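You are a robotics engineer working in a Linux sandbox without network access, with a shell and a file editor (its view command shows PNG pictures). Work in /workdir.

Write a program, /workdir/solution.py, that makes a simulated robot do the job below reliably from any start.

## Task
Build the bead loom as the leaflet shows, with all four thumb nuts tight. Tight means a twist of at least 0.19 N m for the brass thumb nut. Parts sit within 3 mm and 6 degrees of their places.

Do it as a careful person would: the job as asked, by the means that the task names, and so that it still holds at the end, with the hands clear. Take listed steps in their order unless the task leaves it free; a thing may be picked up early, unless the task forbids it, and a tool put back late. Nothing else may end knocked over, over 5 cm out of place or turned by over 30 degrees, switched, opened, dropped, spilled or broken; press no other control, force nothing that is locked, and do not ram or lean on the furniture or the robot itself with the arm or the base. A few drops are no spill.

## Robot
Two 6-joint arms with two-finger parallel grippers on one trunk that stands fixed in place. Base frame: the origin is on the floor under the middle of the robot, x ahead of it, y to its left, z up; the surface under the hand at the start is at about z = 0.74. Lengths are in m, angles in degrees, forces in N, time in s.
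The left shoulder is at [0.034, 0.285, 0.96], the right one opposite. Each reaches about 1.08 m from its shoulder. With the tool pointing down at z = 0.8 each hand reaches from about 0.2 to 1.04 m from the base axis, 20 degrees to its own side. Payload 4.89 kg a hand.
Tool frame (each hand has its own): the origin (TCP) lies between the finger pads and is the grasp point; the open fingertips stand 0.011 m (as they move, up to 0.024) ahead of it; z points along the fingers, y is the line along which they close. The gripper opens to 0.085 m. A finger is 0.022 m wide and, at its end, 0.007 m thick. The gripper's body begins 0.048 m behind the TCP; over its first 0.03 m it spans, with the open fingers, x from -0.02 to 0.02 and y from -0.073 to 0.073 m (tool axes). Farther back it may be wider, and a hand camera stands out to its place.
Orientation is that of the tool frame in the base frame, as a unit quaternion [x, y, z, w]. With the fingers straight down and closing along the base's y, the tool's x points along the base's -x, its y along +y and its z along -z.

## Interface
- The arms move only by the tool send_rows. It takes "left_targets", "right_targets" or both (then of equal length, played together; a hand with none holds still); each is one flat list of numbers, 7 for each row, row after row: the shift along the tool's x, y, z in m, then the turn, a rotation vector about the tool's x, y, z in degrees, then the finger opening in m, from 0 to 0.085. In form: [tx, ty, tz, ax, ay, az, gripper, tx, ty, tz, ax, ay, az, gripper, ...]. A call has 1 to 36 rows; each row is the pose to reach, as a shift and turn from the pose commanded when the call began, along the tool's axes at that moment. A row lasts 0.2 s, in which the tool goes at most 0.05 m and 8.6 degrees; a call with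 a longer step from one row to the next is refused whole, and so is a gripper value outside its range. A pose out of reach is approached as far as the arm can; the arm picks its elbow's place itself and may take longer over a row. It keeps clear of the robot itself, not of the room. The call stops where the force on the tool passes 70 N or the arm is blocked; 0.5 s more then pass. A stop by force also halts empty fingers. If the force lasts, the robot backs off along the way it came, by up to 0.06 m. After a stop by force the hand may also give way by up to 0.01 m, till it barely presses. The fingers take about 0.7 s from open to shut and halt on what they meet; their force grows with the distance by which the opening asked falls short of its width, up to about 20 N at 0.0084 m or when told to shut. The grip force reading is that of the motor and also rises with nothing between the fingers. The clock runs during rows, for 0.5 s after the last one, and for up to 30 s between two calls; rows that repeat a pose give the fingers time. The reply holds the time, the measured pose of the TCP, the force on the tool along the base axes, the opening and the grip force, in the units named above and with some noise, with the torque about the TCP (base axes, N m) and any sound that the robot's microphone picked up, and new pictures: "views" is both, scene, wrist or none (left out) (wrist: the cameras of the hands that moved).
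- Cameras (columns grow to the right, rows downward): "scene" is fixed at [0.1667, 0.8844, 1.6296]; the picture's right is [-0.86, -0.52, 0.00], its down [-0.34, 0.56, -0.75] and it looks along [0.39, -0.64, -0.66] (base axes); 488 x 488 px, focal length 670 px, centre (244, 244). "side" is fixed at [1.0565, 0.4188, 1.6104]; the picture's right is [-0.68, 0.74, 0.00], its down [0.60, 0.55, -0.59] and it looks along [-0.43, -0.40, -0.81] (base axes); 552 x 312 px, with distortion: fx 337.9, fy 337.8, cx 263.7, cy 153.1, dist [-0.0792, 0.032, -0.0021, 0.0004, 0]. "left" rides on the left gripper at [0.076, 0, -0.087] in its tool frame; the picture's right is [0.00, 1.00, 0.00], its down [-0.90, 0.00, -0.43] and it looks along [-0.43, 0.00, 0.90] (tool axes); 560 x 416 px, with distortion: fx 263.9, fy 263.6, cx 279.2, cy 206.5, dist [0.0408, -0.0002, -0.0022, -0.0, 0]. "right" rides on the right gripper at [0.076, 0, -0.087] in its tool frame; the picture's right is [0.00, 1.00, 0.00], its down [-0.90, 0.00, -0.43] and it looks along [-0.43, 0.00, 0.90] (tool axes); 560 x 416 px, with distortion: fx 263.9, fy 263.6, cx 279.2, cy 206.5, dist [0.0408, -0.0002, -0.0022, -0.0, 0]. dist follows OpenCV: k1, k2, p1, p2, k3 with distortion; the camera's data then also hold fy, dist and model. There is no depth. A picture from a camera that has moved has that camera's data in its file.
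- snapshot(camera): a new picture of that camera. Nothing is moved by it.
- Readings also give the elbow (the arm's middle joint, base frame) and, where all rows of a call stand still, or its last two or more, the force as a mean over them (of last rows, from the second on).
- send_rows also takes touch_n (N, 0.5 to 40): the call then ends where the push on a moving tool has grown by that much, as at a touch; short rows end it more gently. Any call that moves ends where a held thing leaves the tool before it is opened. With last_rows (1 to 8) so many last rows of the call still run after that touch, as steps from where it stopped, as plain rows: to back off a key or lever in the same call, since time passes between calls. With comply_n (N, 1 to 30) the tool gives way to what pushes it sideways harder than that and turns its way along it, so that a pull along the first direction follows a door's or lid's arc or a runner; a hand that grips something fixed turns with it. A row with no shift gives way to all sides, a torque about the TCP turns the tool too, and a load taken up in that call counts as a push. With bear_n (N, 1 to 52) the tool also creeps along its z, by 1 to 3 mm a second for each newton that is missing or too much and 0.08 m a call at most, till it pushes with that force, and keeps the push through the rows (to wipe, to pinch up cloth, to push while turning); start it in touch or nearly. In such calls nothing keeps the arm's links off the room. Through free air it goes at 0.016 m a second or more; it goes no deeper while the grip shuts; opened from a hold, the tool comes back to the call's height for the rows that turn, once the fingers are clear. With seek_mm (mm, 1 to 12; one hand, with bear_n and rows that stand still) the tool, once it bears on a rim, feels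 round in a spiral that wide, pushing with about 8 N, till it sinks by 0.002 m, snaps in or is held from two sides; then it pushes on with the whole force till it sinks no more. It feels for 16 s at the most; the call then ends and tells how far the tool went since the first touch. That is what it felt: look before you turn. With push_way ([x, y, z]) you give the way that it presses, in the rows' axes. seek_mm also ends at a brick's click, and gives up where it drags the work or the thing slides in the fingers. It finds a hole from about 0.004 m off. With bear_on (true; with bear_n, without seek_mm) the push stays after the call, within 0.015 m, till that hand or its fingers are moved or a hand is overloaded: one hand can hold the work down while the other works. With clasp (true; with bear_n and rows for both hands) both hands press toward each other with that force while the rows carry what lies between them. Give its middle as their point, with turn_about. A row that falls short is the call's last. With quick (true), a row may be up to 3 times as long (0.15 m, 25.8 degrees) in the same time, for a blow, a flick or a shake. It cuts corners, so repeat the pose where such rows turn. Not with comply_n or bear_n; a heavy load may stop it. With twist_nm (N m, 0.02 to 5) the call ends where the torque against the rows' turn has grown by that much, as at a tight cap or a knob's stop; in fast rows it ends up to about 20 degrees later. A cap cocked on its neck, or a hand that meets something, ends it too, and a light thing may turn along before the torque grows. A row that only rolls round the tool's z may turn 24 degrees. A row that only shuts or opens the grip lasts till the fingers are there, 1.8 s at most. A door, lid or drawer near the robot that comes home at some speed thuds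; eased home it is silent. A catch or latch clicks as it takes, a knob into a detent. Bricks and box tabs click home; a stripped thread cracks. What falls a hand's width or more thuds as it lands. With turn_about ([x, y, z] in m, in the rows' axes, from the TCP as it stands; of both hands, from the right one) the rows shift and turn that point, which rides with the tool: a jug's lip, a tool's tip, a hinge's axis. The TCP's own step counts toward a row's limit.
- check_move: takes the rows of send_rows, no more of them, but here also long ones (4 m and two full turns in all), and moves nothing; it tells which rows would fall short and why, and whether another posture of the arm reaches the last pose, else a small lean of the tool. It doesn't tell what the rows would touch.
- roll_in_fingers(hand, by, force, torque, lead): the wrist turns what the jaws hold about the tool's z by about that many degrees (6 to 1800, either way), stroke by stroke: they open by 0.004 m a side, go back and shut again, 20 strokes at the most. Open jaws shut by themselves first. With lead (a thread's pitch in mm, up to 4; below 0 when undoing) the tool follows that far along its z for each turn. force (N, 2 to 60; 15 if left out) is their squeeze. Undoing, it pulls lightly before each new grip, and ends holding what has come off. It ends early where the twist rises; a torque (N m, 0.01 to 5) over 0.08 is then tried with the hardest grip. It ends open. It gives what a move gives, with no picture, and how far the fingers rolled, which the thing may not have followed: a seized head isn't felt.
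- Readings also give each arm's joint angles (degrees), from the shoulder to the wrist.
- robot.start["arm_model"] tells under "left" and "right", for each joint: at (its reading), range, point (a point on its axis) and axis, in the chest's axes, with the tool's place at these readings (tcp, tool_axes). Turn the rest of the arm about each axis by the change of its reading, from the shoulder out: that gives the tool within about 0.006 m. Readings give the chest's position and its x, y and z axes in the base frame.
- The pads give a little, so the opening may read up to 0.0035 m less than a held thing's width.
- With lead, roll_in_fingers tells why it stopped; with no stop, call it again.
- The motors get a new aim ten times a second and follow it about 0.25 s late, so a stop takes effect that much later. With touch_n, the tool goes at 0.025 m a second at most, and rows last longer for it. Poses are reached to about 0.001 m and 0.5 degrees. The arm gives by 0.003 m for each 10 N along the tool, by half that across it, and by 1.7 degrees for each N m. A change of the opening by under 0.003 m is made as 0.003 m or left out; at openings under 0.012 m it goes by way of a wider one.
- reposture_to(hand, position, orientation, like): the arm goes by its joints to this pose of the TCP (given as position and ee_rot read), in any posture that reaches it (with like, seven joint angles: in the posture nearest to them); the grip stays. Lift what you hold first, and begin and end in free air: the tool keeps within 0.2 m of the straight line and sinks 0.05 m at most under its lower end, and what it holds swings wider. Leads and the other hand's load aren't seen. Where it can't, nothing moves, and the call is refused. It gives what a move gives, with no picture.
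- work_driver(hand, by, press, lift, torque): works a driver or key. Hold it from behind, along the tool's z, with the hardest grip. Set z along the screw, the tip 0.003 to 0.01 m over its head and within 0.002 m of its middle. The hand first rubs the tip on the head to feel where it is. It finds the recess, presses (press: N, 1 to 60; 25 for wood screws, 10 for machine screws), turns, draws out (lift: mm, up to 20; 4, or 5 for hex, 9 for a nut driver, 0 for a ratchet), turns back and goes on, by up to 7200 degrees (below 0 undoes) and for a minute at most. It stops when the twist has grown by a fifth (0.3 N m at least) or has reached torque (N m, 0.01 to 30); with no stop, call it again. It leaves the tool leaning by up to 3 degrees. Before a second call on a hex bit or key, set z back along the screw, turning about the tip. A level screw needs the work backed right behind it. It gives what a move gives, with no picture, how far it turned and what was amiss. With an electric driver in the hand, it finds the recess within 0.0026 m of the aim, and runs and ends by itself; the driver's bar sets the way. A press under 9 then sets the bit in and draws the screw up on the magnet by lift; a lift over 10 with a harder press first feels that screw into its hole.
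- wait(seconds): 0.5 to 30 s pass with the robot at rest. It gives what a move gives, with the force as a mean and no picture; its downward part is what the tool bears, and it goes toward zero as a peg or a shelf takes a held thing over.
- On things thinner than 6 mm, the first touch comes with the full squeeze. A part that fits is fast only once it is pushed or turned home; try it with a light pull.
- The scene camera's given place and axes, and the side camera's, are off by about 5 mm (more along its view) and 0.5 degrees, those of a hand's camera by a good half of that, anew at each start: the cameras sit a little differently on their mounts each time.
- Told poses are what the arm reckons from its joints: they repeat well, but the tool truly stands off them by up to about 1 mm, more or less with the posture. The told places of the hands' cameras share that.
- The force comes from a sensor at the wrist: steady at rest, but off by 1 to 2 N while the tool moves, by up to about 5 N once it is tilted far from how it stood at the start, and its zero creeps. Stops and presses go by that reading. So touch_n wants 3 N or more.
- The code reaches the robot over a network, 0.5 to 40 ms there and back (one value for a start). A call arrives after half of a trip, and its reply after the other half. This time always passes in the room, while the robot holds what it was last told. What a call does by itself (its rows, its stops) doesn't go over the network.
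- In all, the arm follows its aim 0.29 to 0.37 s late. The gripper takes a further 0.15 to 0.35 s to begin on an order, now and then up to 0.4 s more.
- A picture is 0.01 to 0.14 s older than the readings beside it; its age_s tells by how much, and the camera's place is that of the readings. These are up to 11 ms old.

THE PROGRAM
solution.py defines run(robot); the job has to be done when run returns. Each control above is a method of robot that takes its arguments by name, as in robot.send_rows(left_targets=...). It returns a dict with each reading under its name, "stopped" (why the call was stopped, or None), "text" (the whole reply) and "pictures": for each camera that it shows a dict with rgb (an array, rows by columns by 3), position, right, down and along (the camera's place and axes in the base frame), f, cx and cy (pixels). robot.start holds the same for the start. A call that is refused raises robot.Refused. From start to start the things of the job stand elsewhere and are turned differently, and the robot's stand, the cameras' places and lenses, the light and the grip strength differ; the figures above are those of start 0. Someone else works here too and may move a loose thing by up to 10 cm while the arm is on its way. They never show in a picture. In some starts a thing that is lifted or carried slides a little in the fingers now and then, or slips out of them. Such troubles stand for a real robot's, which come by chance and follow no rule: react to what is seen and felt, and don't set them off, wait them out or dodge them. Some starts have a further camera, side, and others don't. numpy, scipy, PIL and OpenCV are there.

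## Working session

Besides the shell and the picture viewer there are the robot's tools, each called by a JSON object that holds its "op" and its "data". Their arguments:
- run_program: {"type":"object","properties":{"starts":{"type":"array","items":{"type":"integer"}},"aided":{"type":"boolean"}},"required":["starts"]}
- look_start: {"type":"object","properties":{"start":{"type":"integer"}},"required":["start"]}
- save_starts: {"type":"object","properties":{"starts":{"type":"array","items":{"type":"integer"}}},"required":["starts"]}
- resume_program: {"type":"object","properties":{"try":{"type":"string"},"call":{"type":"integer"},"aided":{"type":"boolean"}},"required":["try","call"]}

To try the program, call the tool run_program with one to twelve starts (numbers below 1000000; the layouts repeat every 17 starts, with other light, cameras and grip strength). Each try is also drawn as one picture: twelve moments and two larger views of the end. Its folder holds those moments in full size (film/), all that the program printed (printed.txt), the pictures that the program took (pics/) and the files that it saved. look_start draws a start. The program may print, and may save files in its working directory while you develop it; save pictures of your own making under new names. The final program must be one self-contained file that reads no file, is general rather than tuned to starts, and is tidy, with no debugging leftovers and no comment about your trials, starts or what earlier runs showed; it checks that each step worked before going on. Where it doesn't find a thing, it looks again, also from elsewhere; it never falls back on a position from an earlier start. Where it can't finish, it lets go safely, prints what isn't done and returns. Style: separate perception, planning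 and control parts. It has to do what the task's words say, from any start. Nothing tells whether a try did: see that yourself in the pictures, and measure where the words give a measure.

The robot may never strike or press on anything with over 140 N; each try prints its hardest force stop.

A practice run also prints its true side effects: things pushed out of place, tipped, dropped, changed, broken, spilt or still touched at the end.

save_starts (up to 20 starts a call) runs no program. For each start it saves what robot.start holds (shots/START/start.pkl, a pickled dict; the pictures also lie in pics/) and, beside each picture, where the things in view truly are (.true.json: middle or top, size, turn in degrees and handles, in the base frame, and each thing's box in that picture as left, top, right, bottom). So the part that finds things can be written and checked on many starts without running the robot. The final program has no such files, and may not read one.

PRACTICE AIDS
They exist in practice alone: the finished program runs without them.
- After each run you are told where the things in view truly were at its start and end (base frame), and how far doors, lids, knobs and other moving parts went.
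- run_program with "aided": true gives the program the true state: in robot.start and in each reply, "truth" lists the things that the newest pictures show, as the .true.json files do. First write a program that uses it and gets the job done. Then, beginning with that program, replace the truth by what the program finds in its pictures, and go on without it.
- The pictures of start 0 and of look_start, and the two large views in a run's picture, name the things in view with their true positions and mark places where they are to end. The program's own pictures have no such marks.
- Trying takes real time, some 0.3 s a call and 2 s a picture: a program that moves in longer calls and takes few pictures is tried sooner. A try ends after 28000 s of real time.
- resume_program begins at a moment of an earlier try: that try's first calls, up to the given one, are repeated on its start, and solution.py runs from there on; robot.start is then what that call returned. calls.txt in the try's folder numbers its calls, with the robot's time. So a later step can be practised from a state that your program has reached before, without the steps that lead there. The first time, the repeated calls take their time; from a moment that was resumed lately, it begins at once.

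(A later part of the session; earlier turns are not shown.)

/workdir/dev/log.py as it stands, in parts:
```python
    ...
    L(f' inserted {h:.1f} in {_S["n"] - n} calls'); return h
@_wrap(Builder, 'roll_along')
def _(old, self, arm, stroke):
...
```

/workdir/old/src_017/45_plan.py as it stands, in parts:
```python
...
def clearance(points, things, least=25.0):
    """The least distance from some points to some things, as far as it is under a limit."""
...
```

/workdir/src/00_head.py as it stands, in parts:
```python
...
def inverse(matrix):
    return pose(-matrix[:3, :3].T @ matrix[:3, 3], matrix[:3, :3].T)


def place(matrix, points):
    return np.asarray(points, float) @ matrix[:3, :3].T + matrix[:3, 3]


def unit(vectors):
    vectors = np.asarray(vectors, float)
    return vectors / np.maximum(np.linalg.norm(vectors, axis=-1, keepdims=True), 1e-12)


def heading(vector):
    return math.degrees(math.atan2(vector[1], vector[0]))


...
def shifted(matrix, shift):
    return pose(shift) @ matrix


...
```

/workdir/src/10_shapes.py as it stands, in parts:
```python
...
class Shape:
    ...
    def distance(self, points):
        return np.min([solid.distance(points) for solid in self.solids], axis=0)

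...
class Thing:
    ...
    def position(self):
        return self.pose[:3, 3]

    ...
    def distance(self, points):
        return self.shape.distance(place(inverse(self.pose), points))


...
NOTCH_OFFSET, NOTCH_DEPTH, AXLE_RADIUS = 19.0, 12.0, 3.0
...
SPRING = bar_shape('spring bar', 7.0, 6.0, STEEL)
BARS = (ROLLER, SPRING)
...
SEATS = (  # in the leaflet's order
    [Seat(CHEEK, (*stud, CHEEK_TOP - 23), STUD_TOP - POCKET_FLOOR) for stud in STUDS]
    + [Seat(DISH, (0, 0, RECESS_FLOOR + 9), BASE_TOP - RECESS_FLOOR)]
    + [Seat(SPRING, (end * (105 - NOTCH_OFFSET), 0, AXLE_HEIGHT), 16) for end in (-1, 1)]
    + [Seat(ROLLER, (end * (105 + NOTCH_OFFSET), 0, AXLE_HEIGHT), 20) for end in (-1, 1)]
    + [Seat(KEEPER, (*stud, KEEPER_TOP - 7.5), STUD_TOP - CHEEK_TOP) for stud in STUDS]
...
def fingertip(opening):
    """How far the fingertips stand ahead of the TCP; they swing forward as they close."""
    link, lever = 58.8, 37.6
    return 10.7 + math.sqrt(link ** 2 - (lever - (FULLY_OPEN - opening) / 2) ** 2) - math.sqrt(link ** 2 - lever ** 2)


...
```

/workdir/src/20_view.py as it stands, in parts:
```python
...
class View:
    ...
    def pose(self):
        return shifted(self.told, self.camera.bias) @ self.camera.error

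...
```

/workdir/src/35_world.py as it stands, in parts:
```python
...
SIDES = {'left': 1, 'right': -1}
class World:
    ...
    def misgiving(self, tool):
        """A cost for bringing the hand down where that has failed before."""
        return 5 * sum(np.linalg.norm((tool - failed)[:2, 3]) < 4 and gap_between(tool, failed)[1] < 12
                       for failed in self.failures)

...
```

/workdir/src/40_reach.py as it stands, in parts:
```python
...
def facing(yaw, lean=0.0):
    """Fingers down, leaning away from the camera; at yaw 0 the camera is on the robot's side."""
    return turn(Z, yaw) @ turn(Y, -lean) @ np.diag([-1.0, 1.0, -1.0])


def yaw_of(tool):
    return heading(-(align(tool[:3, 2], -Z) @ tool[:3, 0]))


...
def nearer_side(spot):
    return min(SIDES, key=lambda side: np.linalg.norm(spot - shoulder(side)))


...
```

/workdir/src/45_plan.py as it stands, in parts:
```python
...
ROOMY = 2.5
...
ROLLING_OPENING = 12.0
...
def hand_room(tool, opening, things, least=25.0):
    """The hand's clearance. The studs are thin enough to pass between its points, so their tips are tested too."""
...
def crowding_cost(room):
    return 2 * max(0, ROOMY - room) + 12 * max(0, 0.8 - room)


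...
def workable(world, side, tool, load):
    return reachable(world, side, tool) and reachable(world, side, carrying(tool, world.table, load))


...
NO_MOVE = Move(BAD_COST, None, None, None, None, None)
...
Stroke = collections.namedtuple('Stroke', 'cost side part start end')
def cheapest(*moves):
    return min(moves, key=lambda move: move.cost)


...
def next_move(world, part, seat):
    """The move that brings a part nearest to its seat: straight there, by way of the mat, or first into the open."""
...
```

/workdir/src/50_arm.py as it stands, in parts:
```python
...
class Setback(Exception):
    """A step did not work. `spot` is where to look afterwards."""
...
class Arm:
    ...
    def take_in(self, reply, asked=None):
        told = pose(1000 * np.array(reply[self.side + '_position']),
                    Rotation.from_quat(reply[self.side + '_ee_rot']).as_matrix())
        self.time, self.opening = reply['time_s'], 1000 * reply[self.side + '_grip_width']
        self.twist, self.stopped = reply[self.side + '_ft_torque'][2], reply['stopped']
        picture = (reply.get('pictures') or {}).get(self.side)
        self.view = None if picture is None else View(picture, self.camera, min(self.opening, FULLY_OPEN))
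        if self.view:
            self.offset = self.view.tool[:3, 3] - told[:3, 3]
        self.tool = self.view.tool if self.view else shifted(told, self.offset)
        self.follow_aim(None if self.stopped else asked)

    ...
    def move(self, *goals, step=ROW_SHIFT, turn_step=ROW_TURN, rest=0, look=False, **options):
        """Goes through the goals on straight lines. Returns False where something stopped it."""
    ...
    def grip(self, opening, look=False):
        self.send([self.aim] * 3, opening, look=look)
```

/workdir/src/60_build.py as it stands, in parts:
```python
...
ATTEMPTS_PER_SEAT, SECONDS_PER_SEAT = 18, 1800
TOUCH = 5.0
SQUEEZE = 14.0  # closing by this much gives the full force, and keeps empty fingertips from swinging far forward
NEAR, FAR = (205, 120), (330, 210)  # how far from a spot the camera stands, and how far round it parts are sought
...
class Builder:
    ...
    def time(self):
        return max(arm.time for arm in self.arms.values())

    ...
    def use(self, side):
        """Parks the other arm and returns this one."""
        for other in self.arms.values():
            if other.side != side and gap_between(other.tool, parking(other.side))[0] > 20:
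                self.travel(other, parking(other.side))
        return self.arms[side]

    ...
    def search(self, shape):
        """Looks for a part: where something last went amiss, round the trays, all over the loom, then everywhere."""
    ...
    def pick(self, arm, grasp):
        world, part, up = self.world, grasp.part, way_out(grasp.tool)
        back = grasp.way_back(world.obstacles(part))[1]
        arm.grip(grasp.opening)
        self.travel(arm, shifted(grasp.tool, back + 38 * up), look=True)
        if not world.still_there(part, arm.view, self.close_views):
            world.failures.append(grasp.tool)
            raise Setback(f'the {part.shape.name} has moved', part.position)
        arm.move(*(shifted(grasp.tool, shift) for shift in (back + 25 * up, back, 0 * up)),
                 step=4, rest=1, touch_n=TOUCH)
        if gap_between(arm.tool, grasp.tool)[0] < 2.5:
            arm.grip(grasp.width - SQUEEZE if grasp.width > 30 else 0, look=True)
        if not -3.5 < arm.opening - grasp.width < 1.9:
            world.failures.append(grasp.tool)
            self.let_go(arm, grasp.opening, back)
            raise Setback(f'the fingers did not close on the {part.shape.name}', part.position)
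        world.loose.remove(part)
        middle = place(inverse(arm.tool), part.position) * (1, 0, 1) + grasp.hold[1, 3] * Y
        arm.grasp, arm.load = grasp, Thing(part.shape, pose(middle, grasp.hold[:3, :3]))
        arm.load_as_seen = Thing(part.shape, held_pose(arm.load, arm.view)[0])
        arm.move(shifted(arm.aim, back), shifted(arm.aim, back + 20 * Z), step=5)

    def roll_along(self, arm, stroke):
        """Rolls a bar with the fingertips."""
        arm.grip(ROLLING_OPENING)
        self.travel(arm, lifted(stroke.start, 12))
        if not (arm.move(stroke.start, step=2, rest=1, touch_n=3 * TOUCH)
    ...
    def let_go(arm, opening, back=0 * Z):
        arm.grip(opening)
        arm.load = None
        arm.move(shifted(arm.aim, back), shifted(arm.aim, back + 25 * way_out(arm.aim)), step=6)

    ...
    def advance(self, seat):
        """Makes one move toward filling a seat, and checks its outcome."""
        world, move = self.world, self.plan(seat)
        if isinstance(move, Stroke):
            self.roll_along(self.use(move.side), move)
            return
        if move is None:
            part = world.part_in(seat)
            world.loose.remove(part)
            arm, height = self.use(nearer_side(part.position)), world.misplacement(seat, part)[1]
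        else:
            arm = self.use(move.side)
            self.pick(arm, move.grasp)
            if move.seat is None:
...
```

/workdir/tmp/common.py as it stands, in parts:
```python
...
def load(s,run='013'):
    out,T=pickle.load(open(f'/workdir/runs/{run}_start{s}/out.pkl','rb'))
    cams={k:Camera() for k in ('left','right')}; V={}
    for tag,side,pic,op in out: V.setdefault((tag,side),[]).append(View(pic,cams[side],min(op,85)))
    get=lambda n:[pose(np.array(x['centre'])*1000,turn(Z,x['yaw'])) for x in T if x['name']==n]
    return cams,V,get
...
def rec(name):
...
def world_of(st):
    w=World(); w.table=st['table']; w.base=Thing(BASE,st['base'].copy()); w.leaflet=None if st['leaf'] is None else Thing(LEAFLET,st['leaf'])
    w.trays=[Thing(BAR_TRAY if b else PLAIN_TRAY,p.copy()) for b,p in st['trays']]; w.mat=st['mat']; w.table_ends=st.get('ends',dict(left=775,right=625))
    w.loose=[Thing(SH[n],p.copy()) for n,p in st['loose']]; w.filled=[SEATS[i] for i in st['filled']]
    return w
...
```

View /workdir/runs/028_start110/film.png

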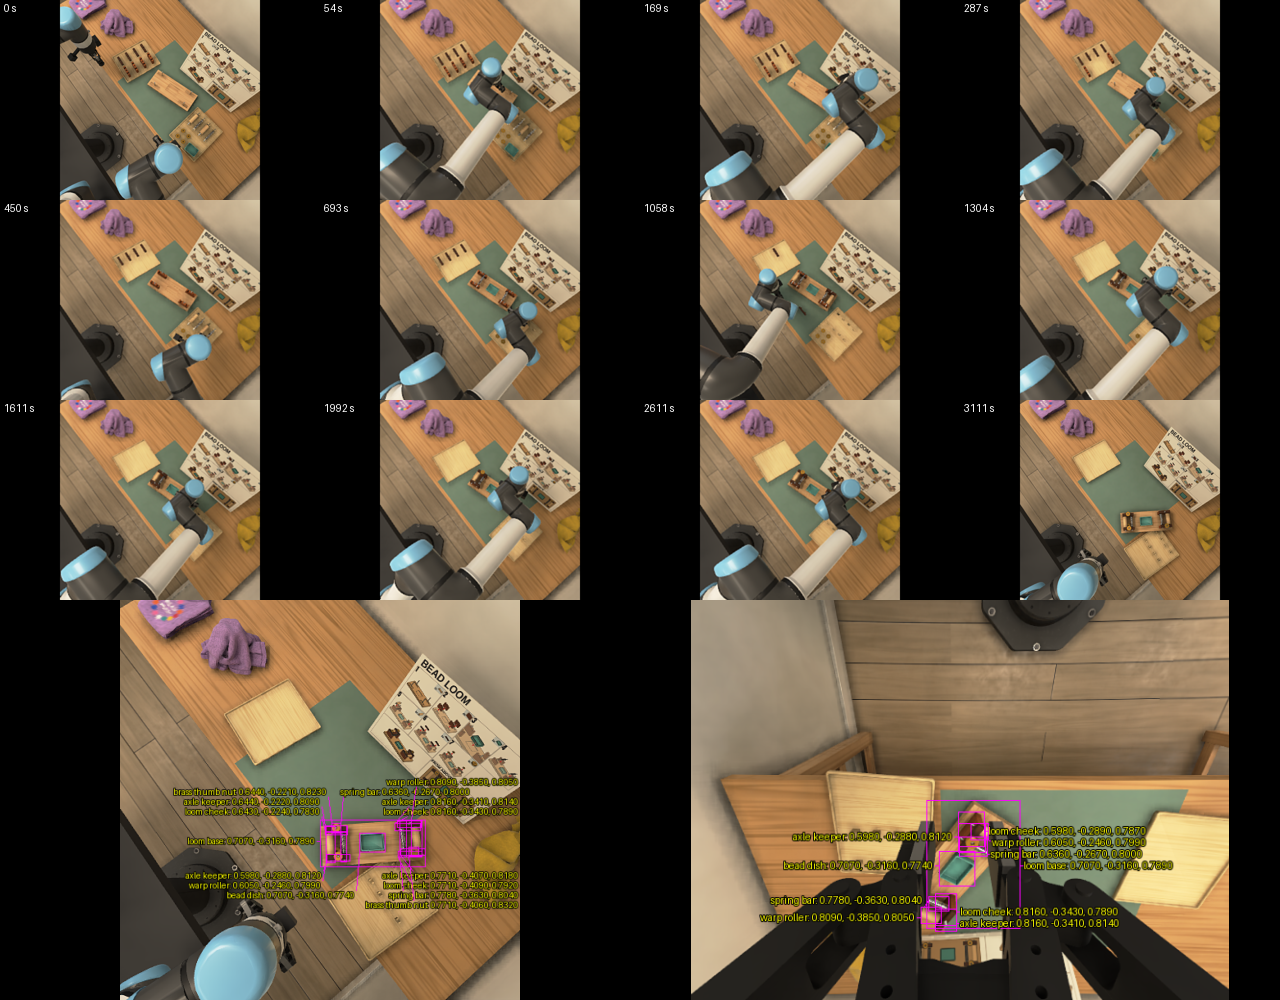

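```bash
cd /workdir; cat src/45_plan.py; grep -v "^\[.*\]    \." runs/028_start37/log.txt | awk '/DROP spring/{f=1} f' | cut -c1-170 | head -14;  grep -v "^\[.*\]    \." runs/028_start115/log.txt | awk '/DROP spring/{f=1} f' | cut -c1-190 | head -40
```

```text
# ============================================================================ planning: grips and moves

CARRY_HEIGHT = 105.0
ROOMY = 2.5
BAD_COST = 80.0

# For each kind: the axes along which the fingers may close on it, with a cost, and how far they reach down its sides.
BAR_SPINS = (0, -18, 18)
ACROSS_A_BAR = [(turn(Z, spin) @ X, abs(spin) / 9) for spin in BAR_SPINS]
CLOSING_AXES = {CHEEK: [(X, 0), (Y, 1), (Z, 2)], KEEPER: [(X, 0), (Y, 1), (Z, 2)], DISH: [(Y, 0), (X, 1)],
                NUT: [(turn(Z, yaw) @ X, 0) for yaw in range(0, 180, 15)],
                SPRING: ACROSS_A_BAR, ROLLER: ACROSS_A_BAR + [(Z, 4)]}
BITES = {CHEEK: (20, 11, 7), KEEPER: (8.5, 6.5), DISH: (12, 8), NUT: (11, 8, 6.5),
         SPRING: (14, 11.5, 9.5), ROLLER: (19, 16, 14)}
TURNING_LEANS = (30, -60)
LEANS = (0, -15, 15, -30, -45, *TURNING_LEANS)
SPARES = {7.0: 0.0, 4.0: 0.6, 2.0: 2.0}
ROLLING_OPENING = 12.0


def hand_at(tool, opening):
    return place(tool, whole_hand(round(opening)).shell)


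def hand_room(tool, opening, things, least=25.0):
    """The hand's clearance. The studs are thin enough to pass between its points, so their tips are tested too."""
    least = clearance(hand_at(tool, opening), things, least)
    for base in (thing for thing in things if thing.shape is BASE):
        tips = place(base.pose, [(*stud, STUD_TOP - 3) for stud in STUDS])
        least = clearance(tips, [Thing(whole_hand(round(opening)), tool)], least + 3) - 3
    return least


def way_out(tool):
    """The steepest direction in which open fingers slide off a part."""
    return unit(Z - tool[:3, 1] * tool[2, 1])


def crowding_cost(room):
    return 2 * max(0, ROOMY - room) + 12 * max(0, 0.8 - room)


class Grasp:
    """A way to hold a part: `hold` is the part's pose in the tool frame."""

    def __init__(self, part, rotation, anchor, lean, width, spare, cost):
        lowest = np.array([6 * np.clip(lean / 30, -1, 1), 0, fingertip(width) - 5])
        self.hold = inverse(pose(anchor - rotation @ lowest, rotation)) @ part.pose
        self.part, self.lean, self.width, self.cost = part, lean, width, cost
        self.opening = min(FULLY_OPEN, width + 2 * spare)

    @property
    def tool(self):
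        return self.part.pose @ inverse(self.hold)

    def cost_at(self, tool, obstacles):
        """How crowded the hand is, open and shut, where it takes or leaves the part."""
        part = Thing(self.part.shape, tool @ self.hold)
        return crowding_cost(min(hand_room(tool, self.opening, obstacles + [part], ROOMY),
                                 clearance(hand_at(tool, self.width), obstacles, ROOMY)))

    def cost_along(self, shifts, obstacles):
        """How crowded the open hand is as it moves by these shifts, or how much the part would catch."""
        shell = self.part.shape.shell
        outside = place(self.part.pose, shell[np.hypot(*shell[:, :2].T) > 5])
        room = clearance(np.vstack([outside + shift for shift in shifts]), obstacles, 0) + ROOMY + 1
        for shift in shifts[1::2]:
            room = hand_room(shifted(self.tool, shift), self.opening, obstacles, min(room, ROOMY))
        return crowding_cost(room)

    def way_back(self, obstacles):
        """(cost, shift): how hand and part draw back before they rise, where a bar is in the way above them."""
        bars = [bar for bar in obstacles if bar.shape in BARS and bar.position[2] > self.part.position[2] + 15]
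        rises = np.arange(6, 49, 6)[:, None] * way_out(self.tool)
        ways = [(self.cost_along(rises, bars) if bars else 0, 0 * Z)]
        if ways[0][0] > 1:
            nearest = min(bars, key=lambda bar: bar.distance([self.part.position])[0])
            level = unit(self.tool[:3, 0] * (1, 1, 0))
            outward = level * np.sign(level @ (self.tool[:3, 3] - nearest.position))
            for back in [45 * outward + 2 * Z] + [-32 * self.tool[:3, 2]] * (self.lean != 0):
                shifts = np.vstack([np.linspace(back / 6, back, 6), back + rises])
                ways.append((1 + self.cost_along(shifts, obstacles), back))
        return min(ways, key=lambda way: way[0])


def pad_places(part, axis, lean, depth, length):
    """(cost, slide, bite) for the pads, on a part that reaches so far down and sideways from its middle.

    A part that lies the wrong way up is taken deep, and by a corner that stays off the mat after a quarter turn.
    A roller's end faces are free only above its axle.
    """
    if part.shape is ROLLER and axis is Z:
        return [(0, 0, depth - AXLE_RADIUS - 1)]
    shares = (0, -0.2, 0.2, -0.4, 0.4) + ((-0.6, 0.6) if part.shape in BARS else ())
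    bites, slides = BITES[part.shape], [(5 * abs(share), share * length) for share in shares]
    if part.tilt > 45:
        bites = [depth + min(depth, 10) - gap for gap in (2, 4.5)]
        if lean in TURNING_LEANS:
            slides.append((0, np.sign(lean) * (7 + 12 * math.cos(math.radians(lean)) - min(length, 10))))
    return [(cost + 0.5 * (bites[0] - bite), slide, bite) for cost, slide in slides for bite in bites]


def grasp_families(part):
    """The ways to take a part from above: one list for each attitude of the hand, the plainest first."""
    axes = part.pose[:3, :3]
    corners = part.shape.corners @ axes.T
    for (axis, fuss), sign in itertools.product(CLOSING_AXES[part.shape], (1, -1)):
        closing = sign * axes @ axis
        if abs(closing[2]) > 0.35:
            continue
        across = axes[:, 0 if axis is Z else 2]
        down = min((way * side for side in (across, np.cross(across, closing)) for way in (1, -1)),
                   key=lambda direction: direction[2])
        sideways, faces = np.cross(closing, down), part.shape.body.corners() @ axes.T @ closing
        depth, length, width = (corners @ down).max(), (corners @ sideways).max(), np.ptp(faces)
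        middle = part.position + faces.mean() * closing
        for lean in LEANS:
            rotation = np.c_[sideways, closing, down] @ turn(Y, -lean)
            plain = fuss + abs(lean) / 10 + lean_of(rotation) / 15 + abs(yaw_of(rotation)) / 200
            family = [Grasp(part, rotation, middle + slide * sideways + (bite - 5 - depth) * down,
                            lean, width, spare, plain + cost + SPARES[spare])
                      for cost, slide, bite in pad_places(part, axis, lean, depth, length) for spare in SPARES]
            yield sorted(family, key=lambda grasp: grasp.cost)


def carrying(tool, table, load=None):
    """The pose, raised till hand and load pass over everything on the table."""
    points = hand_at(tool, 0)
    if load is not None:
        points = np.vstack([points, place(tool @ load.pose, load.shape.corners)])
    return lifted(tool, max(0, table + CARRY_HEIGHT - points[:, 2].min()))


def workable(world, side, tool, load):
    return reachable(world, side, tool) and reachable(world, side, carrying(tool, world.table, load))


# One arm takes a part and leaves it at a target pose: in a seat, or else on the mat.
Move = collections.namedtuple('Move', 'cost side part grasp target seat')
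NO_MOVE = Move(BAD_COST, None, None, None, None, None)

# The fingertips of one hand stroke over the top of a bar, from one pose to another, and so roll it along.
Stroke = collections.namedtuple('Stroke', 'cost side part start end')


def cheapest(*moves):
    return min(moves, key=lambda move: move.cost)


def stroke_yaws(side, spot):
    """Where the longest turn of the wrist that screws a nut down begins and ends."""
    plane = posture(side, pose(spot, facing(0)))[1]
    first = min(plane + WRIST_RANGE - 10, 165)
    return first, max(first - 270, -165)


def seat_targets(world, side, seat, hold):
    """The poses in which a held part may go into a seat."""
    target = world.seated(seat).pose
    if seat.shape is NUT:
        rotation = facing(stroke_yaws(side, target[:3, 3])[0] - 10) @ hold[:3, :3]
        return [pose(target[:3, 3], align(rotation[:, 2], Z) @ rotation)]
    return [target @ pose(rotation=turn(seat.shape.up, yaw) @ turn(Z, spin))
            for yaw in (0, 180) for spin in (BAR_SPINS if seat.shape in BARS else (0,))]


def free_spots(world, part, sides):
    """A few places on the mat that these arms reach, with room for a part and for the fingers."""
    room = np.min([thing.distance(world.mat + 8 * Z) for thing in world.things(part)], axis=0)
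    merit = np.minimum(room, part.shape.radius + 45) - 0.02 * np.linalg.norm(world.mat - part.position, axis=1)
    spots = []
    for index in np.argsort(-merit):
        spot = world.mat[index]
        if room[index] > part.shape.radius + 12 and all(np.linalg.norm(spot - other) > 50 for other in spots) \
                and all(reachable(world, side, pose(spot + (25, 0, 180), facing(0))) for side in sides):
            spots.append(spot)
    return spots[:4]


def mat_targets(load, spots):
    """(cost, pose) for resting a held part on the mat; the nearer to upright it comes, the cheaper."""
    face = load.pose[:3, 2] if abs(load.pose[1, 2]) < 0.7 else load.pose[:3, 0]
    square = wrap(math.degrees(math.atan2(face[0], face[2])), 90)
    targets = []
    for lean in (square, square - 90, square + 90):
        part = Thing(load.shape, pose(rotation=facing(0, lean) @ load.pose[:3, :3]))
        part.pose = levelled(part)
        length = facing(0, lean) @ load.pose[:3, 2 if load.shape in BARS else 0]
        if -63 < lean < 33 and (load.shape is NUT or abs(length[2]) < 0.5):
            cost = Thing(load.shape, spun_level(part)).tilt / 3.5 + abs(lean) / 15
            height = -place(part.pose, load.shape.corners)[:, 2].min()
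            for yaw in (0, -45, 45, -90, 90, -135, 135):
                rotation = turn(Z, yaw) @ part.pose[:3, :3]
                targets += [(cost + rank / 2 + abs(yaw) / 100, pose(spot + height * Z, rotation))
                            for rank, spot in enumerate(spots)]
    return targets


def turnable(world, part, things):
    """Whether a part that lies the wrong way up leaves a hand the room to give it a quarter turn toward upright."""
    ways = [part.pose[:3, 2]] if part.tilt < 135 else [part.pose[:3, 1], -part.pose[:3, 1]]
    tools = [pose(part.position + 5 * Z, facing(heading(-lean * way), lean)) for way in ways for lean in TURNING_LEANS]
    return any(workable(world, side, tool, None) and hand_room(tool, FULLY_OPEN, things) > 5
               for tool in tools for side in SIDES)


def best_move(world, part, seat, targets):
    """The cheapest move of a part; targets(side, hold) gives the (cost, pose) in which it may be left."""
    options, obstacles = [], world.obstacles(part)
    for family in grasp_families(part):
        plainest = family[0]
        for side in SIDES:
            if workable(world, side, plainest.tool, Thing(part.shape, plainest.hold)):
                options += [(plainest.cost + cost + (side != nearer_side(part.position)), side, family, target)
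                            for cost, target in targets(side, plainest.hold)]
    taking = functools.cache(lambda grasp: grasp.cost_at(grasp.tool, obstacles) + world.misgiving(grasp.tool))
    leaving, best = functools.cache(lambda grasp: grasp.way_back(obstacles)[0]), NO_MOVE
    for least, side, family, target in sorted(options, key=lambda option: option[0]):
        for grasp in family:
            cost, bound = least + grasp.cost - family[0].cost, 0.92 * best.cost - 0.3
            if cost > bound:
                break
            cost += taking(grasp)
            if cost > bound:
                continue
            end, left = target @ inverse(grasp.hold), Thing(part.shape, target)
            if cost + crowding_cost(hand_at(end, grasp.width)[:, 2].min() - world.table) > bound:
                continue
            if not workable(world, side, end, Thing(part.shape, grasp.hold)):
                break
            cost += grasp.cost_at(end, obstacles) + world.misgiving(end)
            cost += leaving(grasp) if cost < bound else 0
            if cost < bound and left.tilt > 45 and part.shape not in BARS:
                cost += 0 if turnable(world, left, world.things(part)) else 8
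            best = cheapest(best, Move(cost, side, part, grasp, target, seat))
    return best


def move_to_seat(world, part, seat):
    def targets(side, hold):
        ends = [(target, target @ inverse(hold)) for target in seat_targets(world, side, seat, hold)]
        return [(lean_of(end) / 2 + abs(yaw_of(end)) / 200, target) for target, end in ends if lean_of(end) < 20]

    return NO_MOVE if part.shape is NUT and part.tilt > 6 else best_move(world, part, seat, targets)


def move_to_mat(world, part, *helpers):
    spots = {side: free_spots(world, part, (side, *helpers)) for side in SIDES}
    return best_move(world, part, None, lambda side, hold: mat_targets(Thing(part.shape, hold), spots[side]))


def roll_clear(world, bar):
    """The stroke that rolls a bar away from what it lies too close to for the fingers."""
    if bar.shape not in BARS or abs(bar.pose[2, 2]) > 0.1:
        return NO_MOVE
    best, things, along = NO_MOVE, world.things(bar), bar.pose[:3, 2]
    body = place(bar.pose, bar.shape.shell)
    upper = body[body[:, 2] > bar.position[2] - 1]
    top = bar.position + (bar.shape.body.radius - 2 + fingertip(ROLLING_OPENING)) * Z
    for away in (unit(np.cross(along, Z)), unit(np.cross(Z, along))):
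        rooms = [clearance(upper + shift * away, things) for shift in (0, 4, 8, 12)]
        if min(rooms[1:]) < 1 or max(rooms) < rooms[0] + 2:
            continue
        for side, ahead, slide, facing_away in itertools.product(SIDES, range(-5, 8, 2), (0, -18, 18), (1, -1)):
            start = pose(top + ahead * away + slide * along, facing(heading(facing_away * away)))
            stroke = [shifted(start, shift * away) for shift in np.linspace(0, 26 - 2 * ahead, 4)]
            cost = 22 + ahead / 2 + abs(slide) / 18 + abs(yaw_of(start)) / 200 + (side != nearer_side(top))
            if cost < best.cost and workable(world, side, start, None):
                room = min(hand_room(tool, ROLLING_OPENING, things, ROOMY) for tool in stroke)
                cost += crowding_cost(room + 1) + world.misgiving(start)
                best = cheapest(best, Stroke(cost, side, bar, start, stroke[-1]))
    return best


def lying_on(world, part):
    """The loose part, if any, that lifting this one would upset."""
    for other in world.loose:
        rising = [Thing(part.shape, lifted(part.pose, height)) for height in (4, 8, 12, 16)]
        if other is not part and other.position[2] > part.position[2] \
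                and clearance(np.vstack([place(step.pose, core_points(part.shape)) for step in rising]), [other]) < -1:
            return other
    return None


def next_move(world, part, seat):
    """The move that brings a part nearest to its seat: straight there, by way of the mat, or first into the open."""
    upper = lying_on(world, part)
    if upper is not None:
        clearing = move_to_mat(world, upper)
        return clearing._replace(cost=clearing.cost + 15)
    direct = move_to_seat(world, part, seat)
    if direct.cost < 12:
        return direct
    relay = move_to_mat(world, part, nearer_side(world.seated(seat).position))
    return cheapest(direct, relay._replace(cost=relay.cost + 10), roll_clear(world, part))


def choose_move(world, parts, seat):
    """The best next move of any of these parts, or None.

    A part that has fallen on the loom goes before it is built in. Of the others, the first that is easy will do.
    """
    best, goal = NO_MOVE, world.seated(seat).position
    for part in sorted(parts, key=lambda part: part.tilt + np.linalg.norm(part.position - goal) / 50):
        urgency = 30 * (world.base.distance([part.position * (1, 1, 0) + world.table * Z])[0] < 10)
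        if best.cost > 5 or urgency:
            move = next_move(world, part, seat)
            best = cheapest(best, move._replace(cost=move.cost - urgency) if move.part else move)
    return best if best.part else None


def route(world, side, start, goal, load=None):
    """Waypoints: straight up, across clear of the leaflet, and last to a pose above the goal."""
    ends = [carrying(tool, world.table, load) for tool in (start, goal)]
    dip = max(carrying(tool, world.table, load)[2, 3] - tool[2, 3] for tool in path(*ends))
    for height in np.arange(0, 211, 70) + dip * (dip > 8):
        across = [pulled_in(world, side, lifted(tool, height)) if height else tool for tool in ends]
        passed = np.vstack([hand_at(tool, FULLY_OPEN)[::7] for tool in path(*across)[:-1]] + [start[:3, 3]])
        if world.leaflet is None or clearance(passed, [world.leaflet]) > 12:
            break
    return [ends[0], *across, ends[1]] if height else ends


def viewpoints(world, side, spot, distance, yaws):
    """Poses from which to look at a spot, each moved till it is clear of everything."""
    tools = []
    for yaw in yaws:
        options = [carrying(viewpoint(spot, distance, yaw, lean), world.table) for lean in (10, 0, -10, 20)]
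        tool = max(options, key=lambda option: min(spare_room(world, side, option), 5))
        while hand_room(pulled_in(world, side, tool), FULLY_OPEN, world.things()) < 15:
            tool = shifted(tool, (-15, 0, 15))
        tools.append(pulled_in(world, side, tool))
    return [tool for tool in tools if reachable(world, side, tool) and not world.misgiving(tool)]
[  534 #164] DROP spring bar row 8 of 14
[  538 #165] SETBACK the spring bar slipped [824.7  30.7 868. ]
[  556 #171]  inspect [824.7  30.7] 210 missing [] 8s
[  584 #177]  inspect [ 817.1 -122.3] 120 missing [] 3s
[  584 #177] PLAN 6 ROLL right cost -4.3 start [ 0.2  3.  29.3] way [ 1.4 20.   0. ] at [ 818.6 -122.3  768.6] truth-est [0.4 0.3 1.4] yaw 86.0 tilt 113
[  624 #188]  inspect [ 818.6 -122.3] 120 missing [] 5s
[  624 #188] PLAN 6 spring bar right seat cost 10.9 lean 0 w 14 open 28 yaw -4 tilt 0->18 endlean 0 at [ 819.6 -109.7  768.6] truth-est [ 0.4 -0.3  1.4] yaw 86.0 tilt 146
[  641 #191]  hover True [ 0.3 -0.1 -0. ] 0.68
[  643 #192]  stop [-43.3  -2.1  65.3] yaw -4.2 F [-1.  -0.2  3.1] Tz 0.04 w 27.5  the force on the tool changed by as much as was a
[  646 #194] SETBACK the fingers did not close on the spring bar [ 819.9 -109.8  768.6]
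[  660 #199]  inspect [ 819.9 -109.8] 210 missing [] 5s
[  678 #202]  inspect [ 819.8 -109.2] 120 missing [] 9s
[  678 #202] PLAN 6 spring bar right seat cost 13.1 lean 0 w 14 open 18 yaw -4 tilt 0->18 endlean 18 at [ 820.  -109.9  768.6] truth-est [-0.  -0.1  1.4] yaw 86.0 tilt 146
[  695 #205]  hover True [-0.  -0.2 -0. ] 0.73
[  698 #206]  stop [-54.7 -12.2  55.6] yaw -4.2 F [-0.9  0.1  1.7] Tz -0.01 w 18.4  the force on the tool changed by as much as was a
[  701 #208] SETBACK the fingers did not close on the spring bar [ 820.  -110.1  768.6]
[  715 #213]  inspect [ 820.  -110.1] 210 missing [] 6s
[  740 #217]  inspect [ 818.9 -109.5] 120 missing [] 3s
[  740 #217] PLAN 6 spring bar right seat cost 10.5 lean 0 w 14 open 22 yaw -4 tilt 0->18 endlean 0 at [ 820.1 -110.2  768.6] truth-est [-0.1  0.2  1.4] yaw 86.0 tilt 146
[  758 #221]  hover True [-0.  0.  0.] 0.70
[  761 #222]  stop [-44.    7.6  65. ] yaw -4.2 F [ 0.1 -0.7  2.6] Tz 0.0 w 21.6  the force on the tool changed by as much as was a
[  764 #224] SETBACK the fingers did not close on the spring bar [ 820.1 -110.1  768.6]
[  811 #242]  inspect [ 755.2 -344.9] 210 missing [] 29s | nut [ 854.3 -471.9  746.6] tilt 41 | nut [ 661.8 -451.4  746.7] tilt 43
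[  847 #246]  inspect [759.8 247.2] 210 missing [] 7s
[  847 #246] survey [820.7 -55.2 738.6] 87.5 bias [ 0.3  0.1 -1.8] trays 2 ends 755.0 725.0 missing []
[  867 #250]  inspect [ 820.1 -110.1] 210 missing [] 5s
[  885 #253]  inspect [ 817.7 -109.6] 120 missing [] 5s
[  885 #253] PLAN 6 spring bar right seat cost 11.8 lean 0 w 14 open 18 yaw -4 tilt 0->18 endlean 18 at [ 819.5 -109.7  768.6] truth-est [ 0.5 -0.3  1.4] yaw 86.0 tilt 146
[  899 #256]  hover True [-0.1 -0.2 -0. ] 0.63
[  902 #257]  stop [-56.4 -21.9  52.8] yaw -4.4 F [-1.5 -1.   1.5] Tz 0.0 w 18.4  the force on the tool changed by as much as was a
[  904 #258]  held SLID [-0.  -0.7 -0.8] pitch 3.2 0.34->0.56 w 13.6 truth-est [ 0.6 -0.2  1.4] yaw 86.0 tilt 148
[  910 #261]  held SLID [ 0.1  0.4 -3. ] pitch 6.6 0.35->0.51 w 13.6 truth-est [0.3 1.1 0.7] yaw 88.0 tilt 166
[  923 #265]  inserted 0.7 in 6 calls
[  940 #272]  SEATED 6 True 0.64 [0.7 2.2 0.7] truth-est [0.7 0.3 1.4] yaw 88.0 tilt 157
[  951 #275]  inspect [ 812.9 -279. ] 120 missing [] 5s
[  951 #275] PLAN 7 roller right seat cost 0.6 lean 0 w 22 open 30 yaw -6 tilt 0->0 endlean 0 at [ 813.1 -279.3  760.5] truth-est [-0.1  0.3  1.5] yaw -96.0 tilt 0
[  963 #278]  hover True [ 0.  -0.1  0. ] 0.82
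[  968 #280]  held  [-0.3 -0.1  0.1] pitch 0.2 0.63->0.69 w 21.6 truth-est [-0.1 -0.1  1.5] yaw -96.0 tilt 0
[  974 #283]  held  [-0.1  0.   0.2] pitch -0.2 0.75->0.76 w 21.6 truth-est [-0.3  0.2  1.6] yaw -92.0 tilt 1
[  979 #285]  inserted 0.1 in 4 calls
```

```bash
cd /workdir && grep -v "^\[.*\]    \." runs/028_start37/log.txt | awk '/PLAN 6/{f=1} f' | cut -c1-170 | head -14; grep -h survey runs/028_start37/log.txt | head -1; export OMP_NUM_THREADS=1; cat > tmp/x9.py <<'E'
exec(open('/workdir/tmp/common.py').read())
for run,lo in (('028_start37',200),('028_start110',755)):
    for tag,no,V,T,k in rec(run):
        if tag=='inspect' and no>=lo and k['radius']==120:
            pickle.dump(k['after'],open(f'tmp/st_{run}.pkl','wb')); w=world_of(k['after']); B=inverse(w.base.pose)
            print(run,no,[(p.shape.name,place(B,p.position),B[:3,:3]@p.pose[:3,2]) for p in w.loose if w.base.distance([p.position])[0]<30],[(place(B,t.position),heading(B[:3,:3]@t.pose[:3,0])) for t in w.trays])
            cv2.imwrite(f'tmp/m_{run}.png',np.hstack([v.rgb[:300,60:500,::-1] for v in V])); break
cv2.imwrite('tmp/m.png',np.vstack([cv2.imread(f'tmp/m_{r}.png') for r in ('028_start37','028_start110')]))
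E
python3 tmp/x9.py
```

```text
[  110 #29] survey [ 762.4 -137.7  738.9] 92.1 bias [ 0.1 -0.4 -1.7] trays 2 ends 790.0 775.0 missing []
028_start37 226 [('spring bar', array([-159.87,    8.42,    6.91]), array([-0.04, -1.  ,  0.  ]))] [(array([-274.01,   59.12,   -0.08]), -92.6944103185866), (array([330.74,  28.03,  -0.14]), -84.88093851834815)]
028_start110 755 [('nut', array([-124.89,   -8.82,   32.86]), array([-0.69,  0.14,  0.71]))] [(array([-265.28,  136.51,   -0.01]), -100.94542887043403), (array([310.99, -30.47,   0.05]), 67.55656641639263)]
```

View /workdir/tmp/m.png

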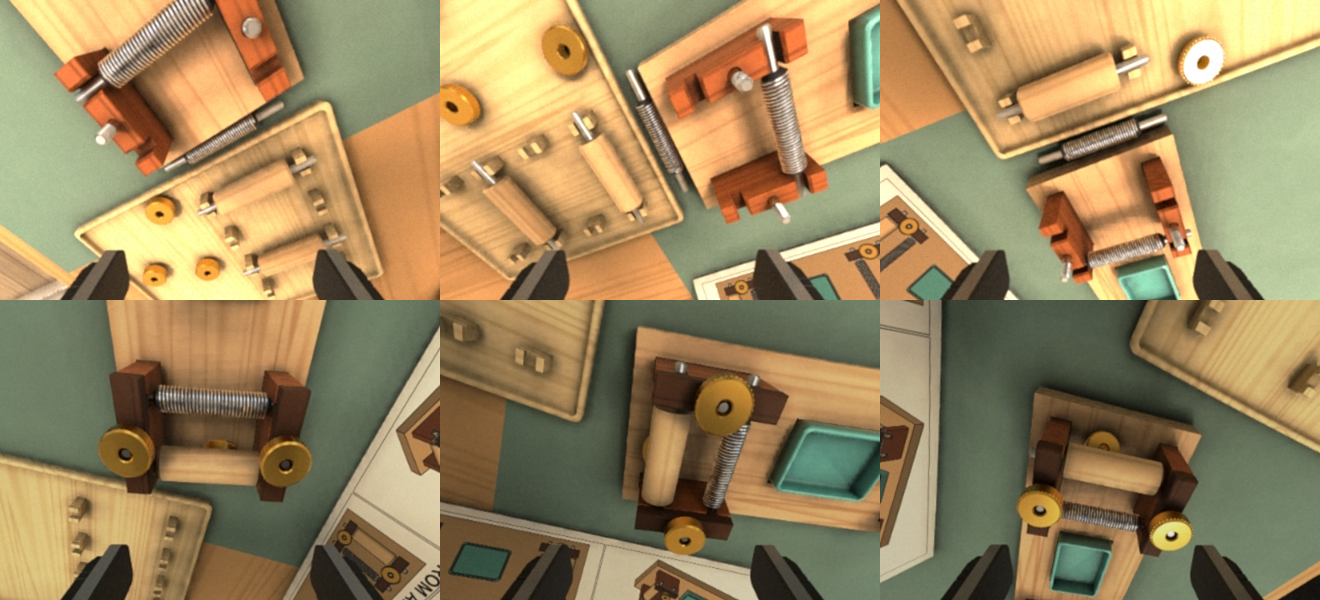

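```bash
cd /workdir && python3 - <<'E'
import glob,re,numpy as np
rows=[]
for f in sorted(glob.glob('runs/01[89]_*/log.txt')+glob.glob('runs/02[0-8]_*/log.txt')):
    last=None;first=False
    for l in open(f):
        if ' PLAN ' in l: last=l.split('PLAN')[1].split(' cost')[0]; first=True
        m=re.search(r'held .*? (\d\.\d\d)->(\d\.\d\d) w ([\d.]+)',l)
        if m and first: rows.append((float(m[2]),float(m[1]),float(m[3]),last,f.split('/')[1],l[:13])); first=False
rows.sort(); print(len(rows)); [print(r) for r in rows[:14]]
for k in ('nut','roller','spring','keeper','cheek','dish'): print(k,sorted({r[2] for r in rows if k in r[3]}))
E
grep -A3 " held " runs/028_start42/log.txt | grep "    \." | head -20 | cut -c1-120; grep -n "def facing" -A8 src/40_reach.py; sed -n '/^def bar_shape/,/^def dish/p' src/10_shapes.py
```

```text
599
(0.18, 0.13, 21.7, ' 16 nut right mat', '028_start110', '[ 3089 #958] ')
(0.2, 0.15, 14.0, ' 6 spring bar left mat', '019_start19', '[  892 #252] ')
(0.25, 0.22, 13.6, ' 6 spring bar right seat', '025_start26', '[  906 #32]  ')
(0.28, 0.2, 14.0, ' 6 spring bar right seat', '025_start26', '[  967 #49]  ')
(0.28, 0.21, 13.7, ' 6 spring bar right seat', '019_start24', '[  964 #261] ')
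(0.33, 0.29, 13.7, ' 6 spring bar right seat', '024_start24', '[  698 #20]  ')
(0.34, 0.27, 13.7, ' 6 spring bar right seat', '018_start5', '[ 1000 #289] ')
(0.36, 0.32, 14.0, ' 6 spring bar left seat', '018_start16', '[  701 #195] ')
(0.37, 0.27, 14.0, ' 5 spring bar right seat', '018_start13', '[  517 #158] ')
(0.37, 0.3, 13.7, ' 6 spring bar right mat', '019_start24', '[  916 #245] ')
(0.37, 0.34, 13.9, ' 6 spring bar right seat', '019_start30', '[  695 #202] ')
(0.38, 0.29, 13.9, ' 5 spring bar right seat', '028_start40', '[  608 #181] ')
(0.38, 0.33, 13.5, ' 6 spring bar right seat', '019_start19', '[  946 #268] ')
(0.38, 0.33, 13.9, ' 6 spring bar left seat', '018_start12', '[  626 #194] ')
nut [21.7, 22.8, 23.0, 23.1, 23.2, 23.3, 23.9, 24.0, 24.1, 24.3, 24.4, 24.5, 24.6, 24.7, 24.8, 24.9, 25.0]
roller [21.2, 21.3, 21.5, 21.6, 21.7, 21.8, 21.9, 22.0, 22.1, 63.5, 63.6, 63.7]
spring [13.5, 13.6, 13.7, 13.9, 14.0, 14.1, 63.2, 63.3, 63.5]
keeper [10.0, 10.1, 14.0, 14.5, 63.8, 63.9, 64.0, 64.1]
cheek [13.9, 63.8, 63.9, 64.0, 64.1]
dish [49.9, 50.0, 50.1, 50.2, 50.5, 69.9]
[  159 #40]    . [-105.3  -40.2  128.9] yaw 16.9 F [-0.2  0.  -0.4] Tz 0.0 w 64.0 
[  160 #41]    . [-104.9  -40.5  122.6] yaw 16.9 F [-0.2  0.   0.3] Tz 0.01 w 64.0 
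[  162 #42]    . [-104.6  -39.7  113.7] yaw 16.9 F [ 0.  -0.4 -0.1] Tz 0.01 w 64.0 
[  168 #43]    . [-104.1  -40.3   42.1] yaw 16.9 F [0.  0.1 0.9] Tz 0.01 w 64.0  the force on the tool changed by as muc
[  217 #60]    . [-104.6   40.8  128.8] yaw 16.3 F [ 0.1  0.4 -0.3] Tz 0.01 w 64.0 
[  218 #61]    . [-105.4   40.   122.3] yaw 16.8 F [-0.6  0.2  0.4] Tz 0.03 w 64.0 
[  220 #62]    . [-104.9   40.   113.5] yaw 16.8 F [-0.1 -0.2  0.3] Tz 0.02 w 64.0 
[  227 #63]    . [-105.2   40.    41.8] yaw 16.8 F [-0.5 -0.1  1.3] Tz 0.02 w 64.0  the force on the tool changed by as 
[  277 #81]    . [105.3 -39.  127.7] yaw 16.4 F [ 0.6  0.7 -0.3] Tz 0.0 w 64.0 
[  278 #82]    . [104.6 -40.  123.3] yaw 16.5 F [1.  0.3 0.4] Tz 0.02 w 64.0 
[  280 #83]    . [104.6 -39.4 113.9] yaw 16.4 F [ 0.5 -0.2 -0.4] Tz 0.01 w 64.0 
[  287 #84]    . [105.6 -40.3  41.8] yaw 16.9 F [0.5 0.2 1.1] Tz 0.01 w 64.0  the force on the tool changed by as much a
[  333 #101]    . [104.8  40.4 128.4] yaw 16.7 F [ 0.4  0.4 -0.3] Tz 0.01 w 64.0 
[  334 #102]    . [104.5  40.4 122.8] yaw 16.7 F [0.3 0.  0.5] Tz 0.01 w 64.0 
[  336 #103]    . [105.5  39.9 113.6] yaw 16.7 F [1.2 0.  0.3] Tz 0.02 w 64.0 
[  342 #104]    . [105.   39.6  43.7] yaw 16.7 F [0.5 0.7 0.2] Tz 0.01 w 64.0  the force on the tool changed by as much 
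[  345 #105]    . [105.2  39.9  41.9] yaw 16.7 F [2.3 0.1 3. ] Tz 0.06 w 64.0 
[  399 #123]    . [  0.3   0.7 115.7] yaw 16.7 F [-0.4 -0.6  0. ] Tz 0.0 w 69.9 
[  403 #124]    . [-0.1 -0.1 45.7] yaw 16.8 F [-0.6 -0.4  0.6] Tz 0.01 w 69.9 
[  404 #125]    . [ 0.   0.  36.8] yaw 16.7 F [-0.4 -0.5  0.4] Tz 0.0 w 69.9 
10:def facing(yaw, lean=0.0):
11-    """Fingers down, leaning away from the camera; at yaw 0 the camera is on the robot's side."""
12-    return turn(Z, yaw) @ turn(Y, -lean) @ np.diag([-1.0, 1.0, -1.0])
13-
14-
15-def yaw_of(tool):
16-    return heading(-(align(tool[:3, 2], -Z) @ tool[:3, 0]))
17-
18-
def bar_shape(name, radius, seen, kind, coloured=None):
    """Shiny steel mirrors its surroundings along its outline, and so is seen thinner than it is."""
    body = turned_edges([(seen - 2, -32), (seen, -30), (seen, 30), (seen - 2, 32)], round(2.2 * radius), kind)
    tips = [ring_edge(2.7, 51.6 * end, (0, end), OUT, 10, STEEL) for end in (-1, 1)]
    flanks = [(Cylinder(seen, -29, 29), kind), (Cylinder(2.7, 33, 51), STEEL), (Cylinder(2.7, -51, -33), STEEL)]
    solids = [Cylinder(radius, -32, 32), Cylinder(AXLE_RADIUS, -52, 52)]
    return Shape(name, solids, [body] + tips, flanks, 'steel', coloured, [Cylinder(seen, -32, 32), solids[1]], up=Y)


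def dish_shape():
```

```bash
cd /workdir && export OMP_NUM_THREADS=1; python3 - <<'E'
s=open('src/50_arm.py').read()
s=s.replace("""        self.twist, self.stopped = reply[self.side + '_ft_torque'][2], reply['stopped']
""","""        self.weight, self.twist = -reply[self.side + '_wrist_force'][2], reply[self.side + '_ft_torque'][2]
        self.stopped = reply['stopped']
""")
open('src/50_arm.py','w').write(s)
s=open('src/60_build.py').read()
s=s.replace("TOUCH = 5.0\n","TOUCH, HEAVIEST_PART = 5.0, 2.5  # in N\n")
s=s.replace("""            raise Setback(f'the {part.shape.name} has moved', part.position)
""","""            raise Setback(f'the {part.shape.name} has moved', part.position)
        unladen = arm.weight
""")
s=s.replace("if not -3.5 < arm.opening - grasp.width < 1.9:","if not -2.2 < arm.opening - grasp.width < 1.9:")
s=s.replace("""        arm.move(shifted(arm.aim, back), shifted(arm.aim, back + 20 * Z), step=5)

    def roll_along(self, arm, stroke):
        \"\"\"Rolls a bar with the fingertips.\"\"\"
        arm.grip(ROLLING_OPENING)
""","""        gripped = arm.aim
        arm.move(shifted(gripped, back), shifted(gripped, back + 20 * Z), step=5, rest=1)
        if arm.weight - unladen > HEAVIEST_PART:
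            world.failures.append(grasp.tool)
            arm.move(shifted(gripped, back), gripped, step=3)
            self.let_go(arm, grasp.opening, back)
            raise Setback(f'more than the {part.shape.name} came up with the hand', part.position)

    def stroke(self, arm, stroke):
        \"\"\"Rolls or pushes a bar with the fingertips.\"\"\"
        arm.grip(STROKING_OPENING)
""")
s=s.replace("self.roll_along(self.use(move.side), move)\n","self.stroke(self.use(move.side), move)\n")
open('src/60_build.py','w').write(s)
s=open('src/45_plan.py').read()
s=s.replace("ROLLING_OPENING","STROKING_OPENING")
s=s.replace("# The fingertips of one hand stroke over the top of a bar, from one pose to another, and so roll it along.","# The fingertips of one hand go from one pose to another, and so roll or push a bar along.")
a=s.index("def roll_clear"); b=s.index("def lying_on")
s=s[:a]+'''def cheaper_stroke(world, best, bar, start, shift, cost):
    """A stroke with either hand, if it costs less than the best move so far; else that move."""
    for side in SIDES:
        plain = cost + abs(yaw_of(start)) / 200 + (side != nearer_side(bar.position)) + world.misgiving(start)
        tools = [shifted(start, share * shift) for share in np.linspace(0, 1, 3 + int(np.linalg.norm(shift) / 20))]
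        if plain < best.cost and all(workable(world, side, tool, None) for tool in (start, tools[-1])):
            room = min(hand_room(tool, STROKING_OPENING, world.things(bar), ROOMY) for tool in tools)
            best = cheapest(best, Stroke(plain + crowding_cost(room + 1), side, bar, start, tools[-1]))
    return best


def upper_half(bar):
    body = place(bar.pose, bar.shape.shell)
    return body[body[:, 2] > bar.position[2] - 1]


def roll_clear(world, bar):
    """The stroke over its top that rolls a bar away from what it lies too close to for the fingers."""
    best, along = NO_MOVE, bar.pose[:3, 2]
    top = bar.position + (bar.shape.body.radius - 2 + fingertip(STROKING_OPENING)) * Z
    for away in (unit(np.cross(along, Z)), unit(np.cross(Z, along))):
        rooms = [clearance(upper_half(bar) + shift * away, world.things(bar)) for shift in (0, 4, 8, 12)]
        if min(rooms[1:]) < 1 or max(rooms) < rooms[0] + 2:
            continue
        for ahead, slide, sign in itertools.product(range(-5, 8, 2), (0, -18, 18), (1, -1)):
            start = pose(top + ahead * away + slide * along, facing(heading(sign * away)))
            best = cheaper_stroke(world, best, bar, start, (26 - 2 * ahead) * away, 22 + ahead / 2 + abs(slide) / 18)
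    return best


def push_clear(world, bar):
    """The stroke behind its shoulder that pushes a bar lengthwise out of a slot, till a side of it is free."""
    best, things, along = NO_MOVE, world.things(bar), unit(bar.pose[:3, 2] * (1, 1, 0))
    across = np.cross(Z, along)
    flanks = [np.array([bar.position + sign * (bar.shape.body.radius + out) * across + x * along
                        for out in (3, 12, 21) for x in (-30, 0, 30)]) for sign in (1, -1)]
    for way in (along, -along):
        for length in range(0, 151, 10):
            free = sum(clearance(flank + length * way, things, 1) > 0 for flank in flanks)
            if free or clearance(upper_half(bar) + (length + 10) * way, things, 0) < -1.5:
                break
        if not (free and length):
            continue
        behind = bar.position + (AXLE_RADIUS + 1) * Z - (42 + STROKING_OPENING / 2) * way
        for aside, lean, sign in itertools.product((0, -1.5, 1.5, -3, 3), (0, -10, 10), (1, -1)):
            rotation = facing(heading(sign * across), lean)
            start = pose(behind + aside * across - fingertip(STROKING_OPENING) * rotation[:, 2], rotation)
            cost = 32 - 2 * free + length / 40 + abs(aside) / 2 + abs(lean) / 10
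            best = cheaper_stroke(world, best, bar, start, (length + 10) * way, cost)
    return best


'''+s[b:]
s=s.replace("""    return cheapest(direct, relay._replace(cost=relay.cost + 10), roll_clear(world, part))
""","""    strokes = (roll_clear, push_clear) if part.shape in BARS and abs(part.pose[2, 2]) < 0.1 else ()
    return cheapest(direct, relay._replace(cost=relay.cost + 10), *(stroke(world, part) for stroke in strokes))
""")
open('src/45_plan.py','w').write(s)
s=open('dev/log.py').read()
s=s.replace("'roll_along'","'stroke'")
open('dev/log.py','w').write(s)
E
cat > tmp/x10.py <<'E'
exec(open('/workdir/tmp/common.py').read())
w=world_of(pickle.load(open('tmp/st_028_start37.pkl','rb'))); bar=[p for p in w.loose if p.shape is SPRING][0]; B=inverse(w.base.pose)
for i in range(3):
    t=time.time(); m=next_move(w,bar,SEATS[6]); print(type(m).__name__,round(m.cost,1),m.side,place(B,bar.position),f'{time.time()-t:.1f}s')
    if not isinstance(m,Stroke): break
    print('  start',place(B,m.start[:3,3]),'end',place(B,m.end[:3,3]),'z',B[:3,:3]@m.start[:3,2],'yaw',yaw_of(m.start),'room',[round(hand_room(x,12,w.things(bar)),1) for x in (m.start,m.end)])
    d=m.end[:3,3]-m.start[:3,3]; bar.pose=shifted(bar.pose,d*(1-3.4/np.linalg.norm(d)) if np.linalg.norm(d)>40 else d/2)
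E
python3 tmp/x10.py; awk 'length>120' src/*.py
```

```text
Move 80.0 None [-159.87    8.42    6.91] 5.9s
```

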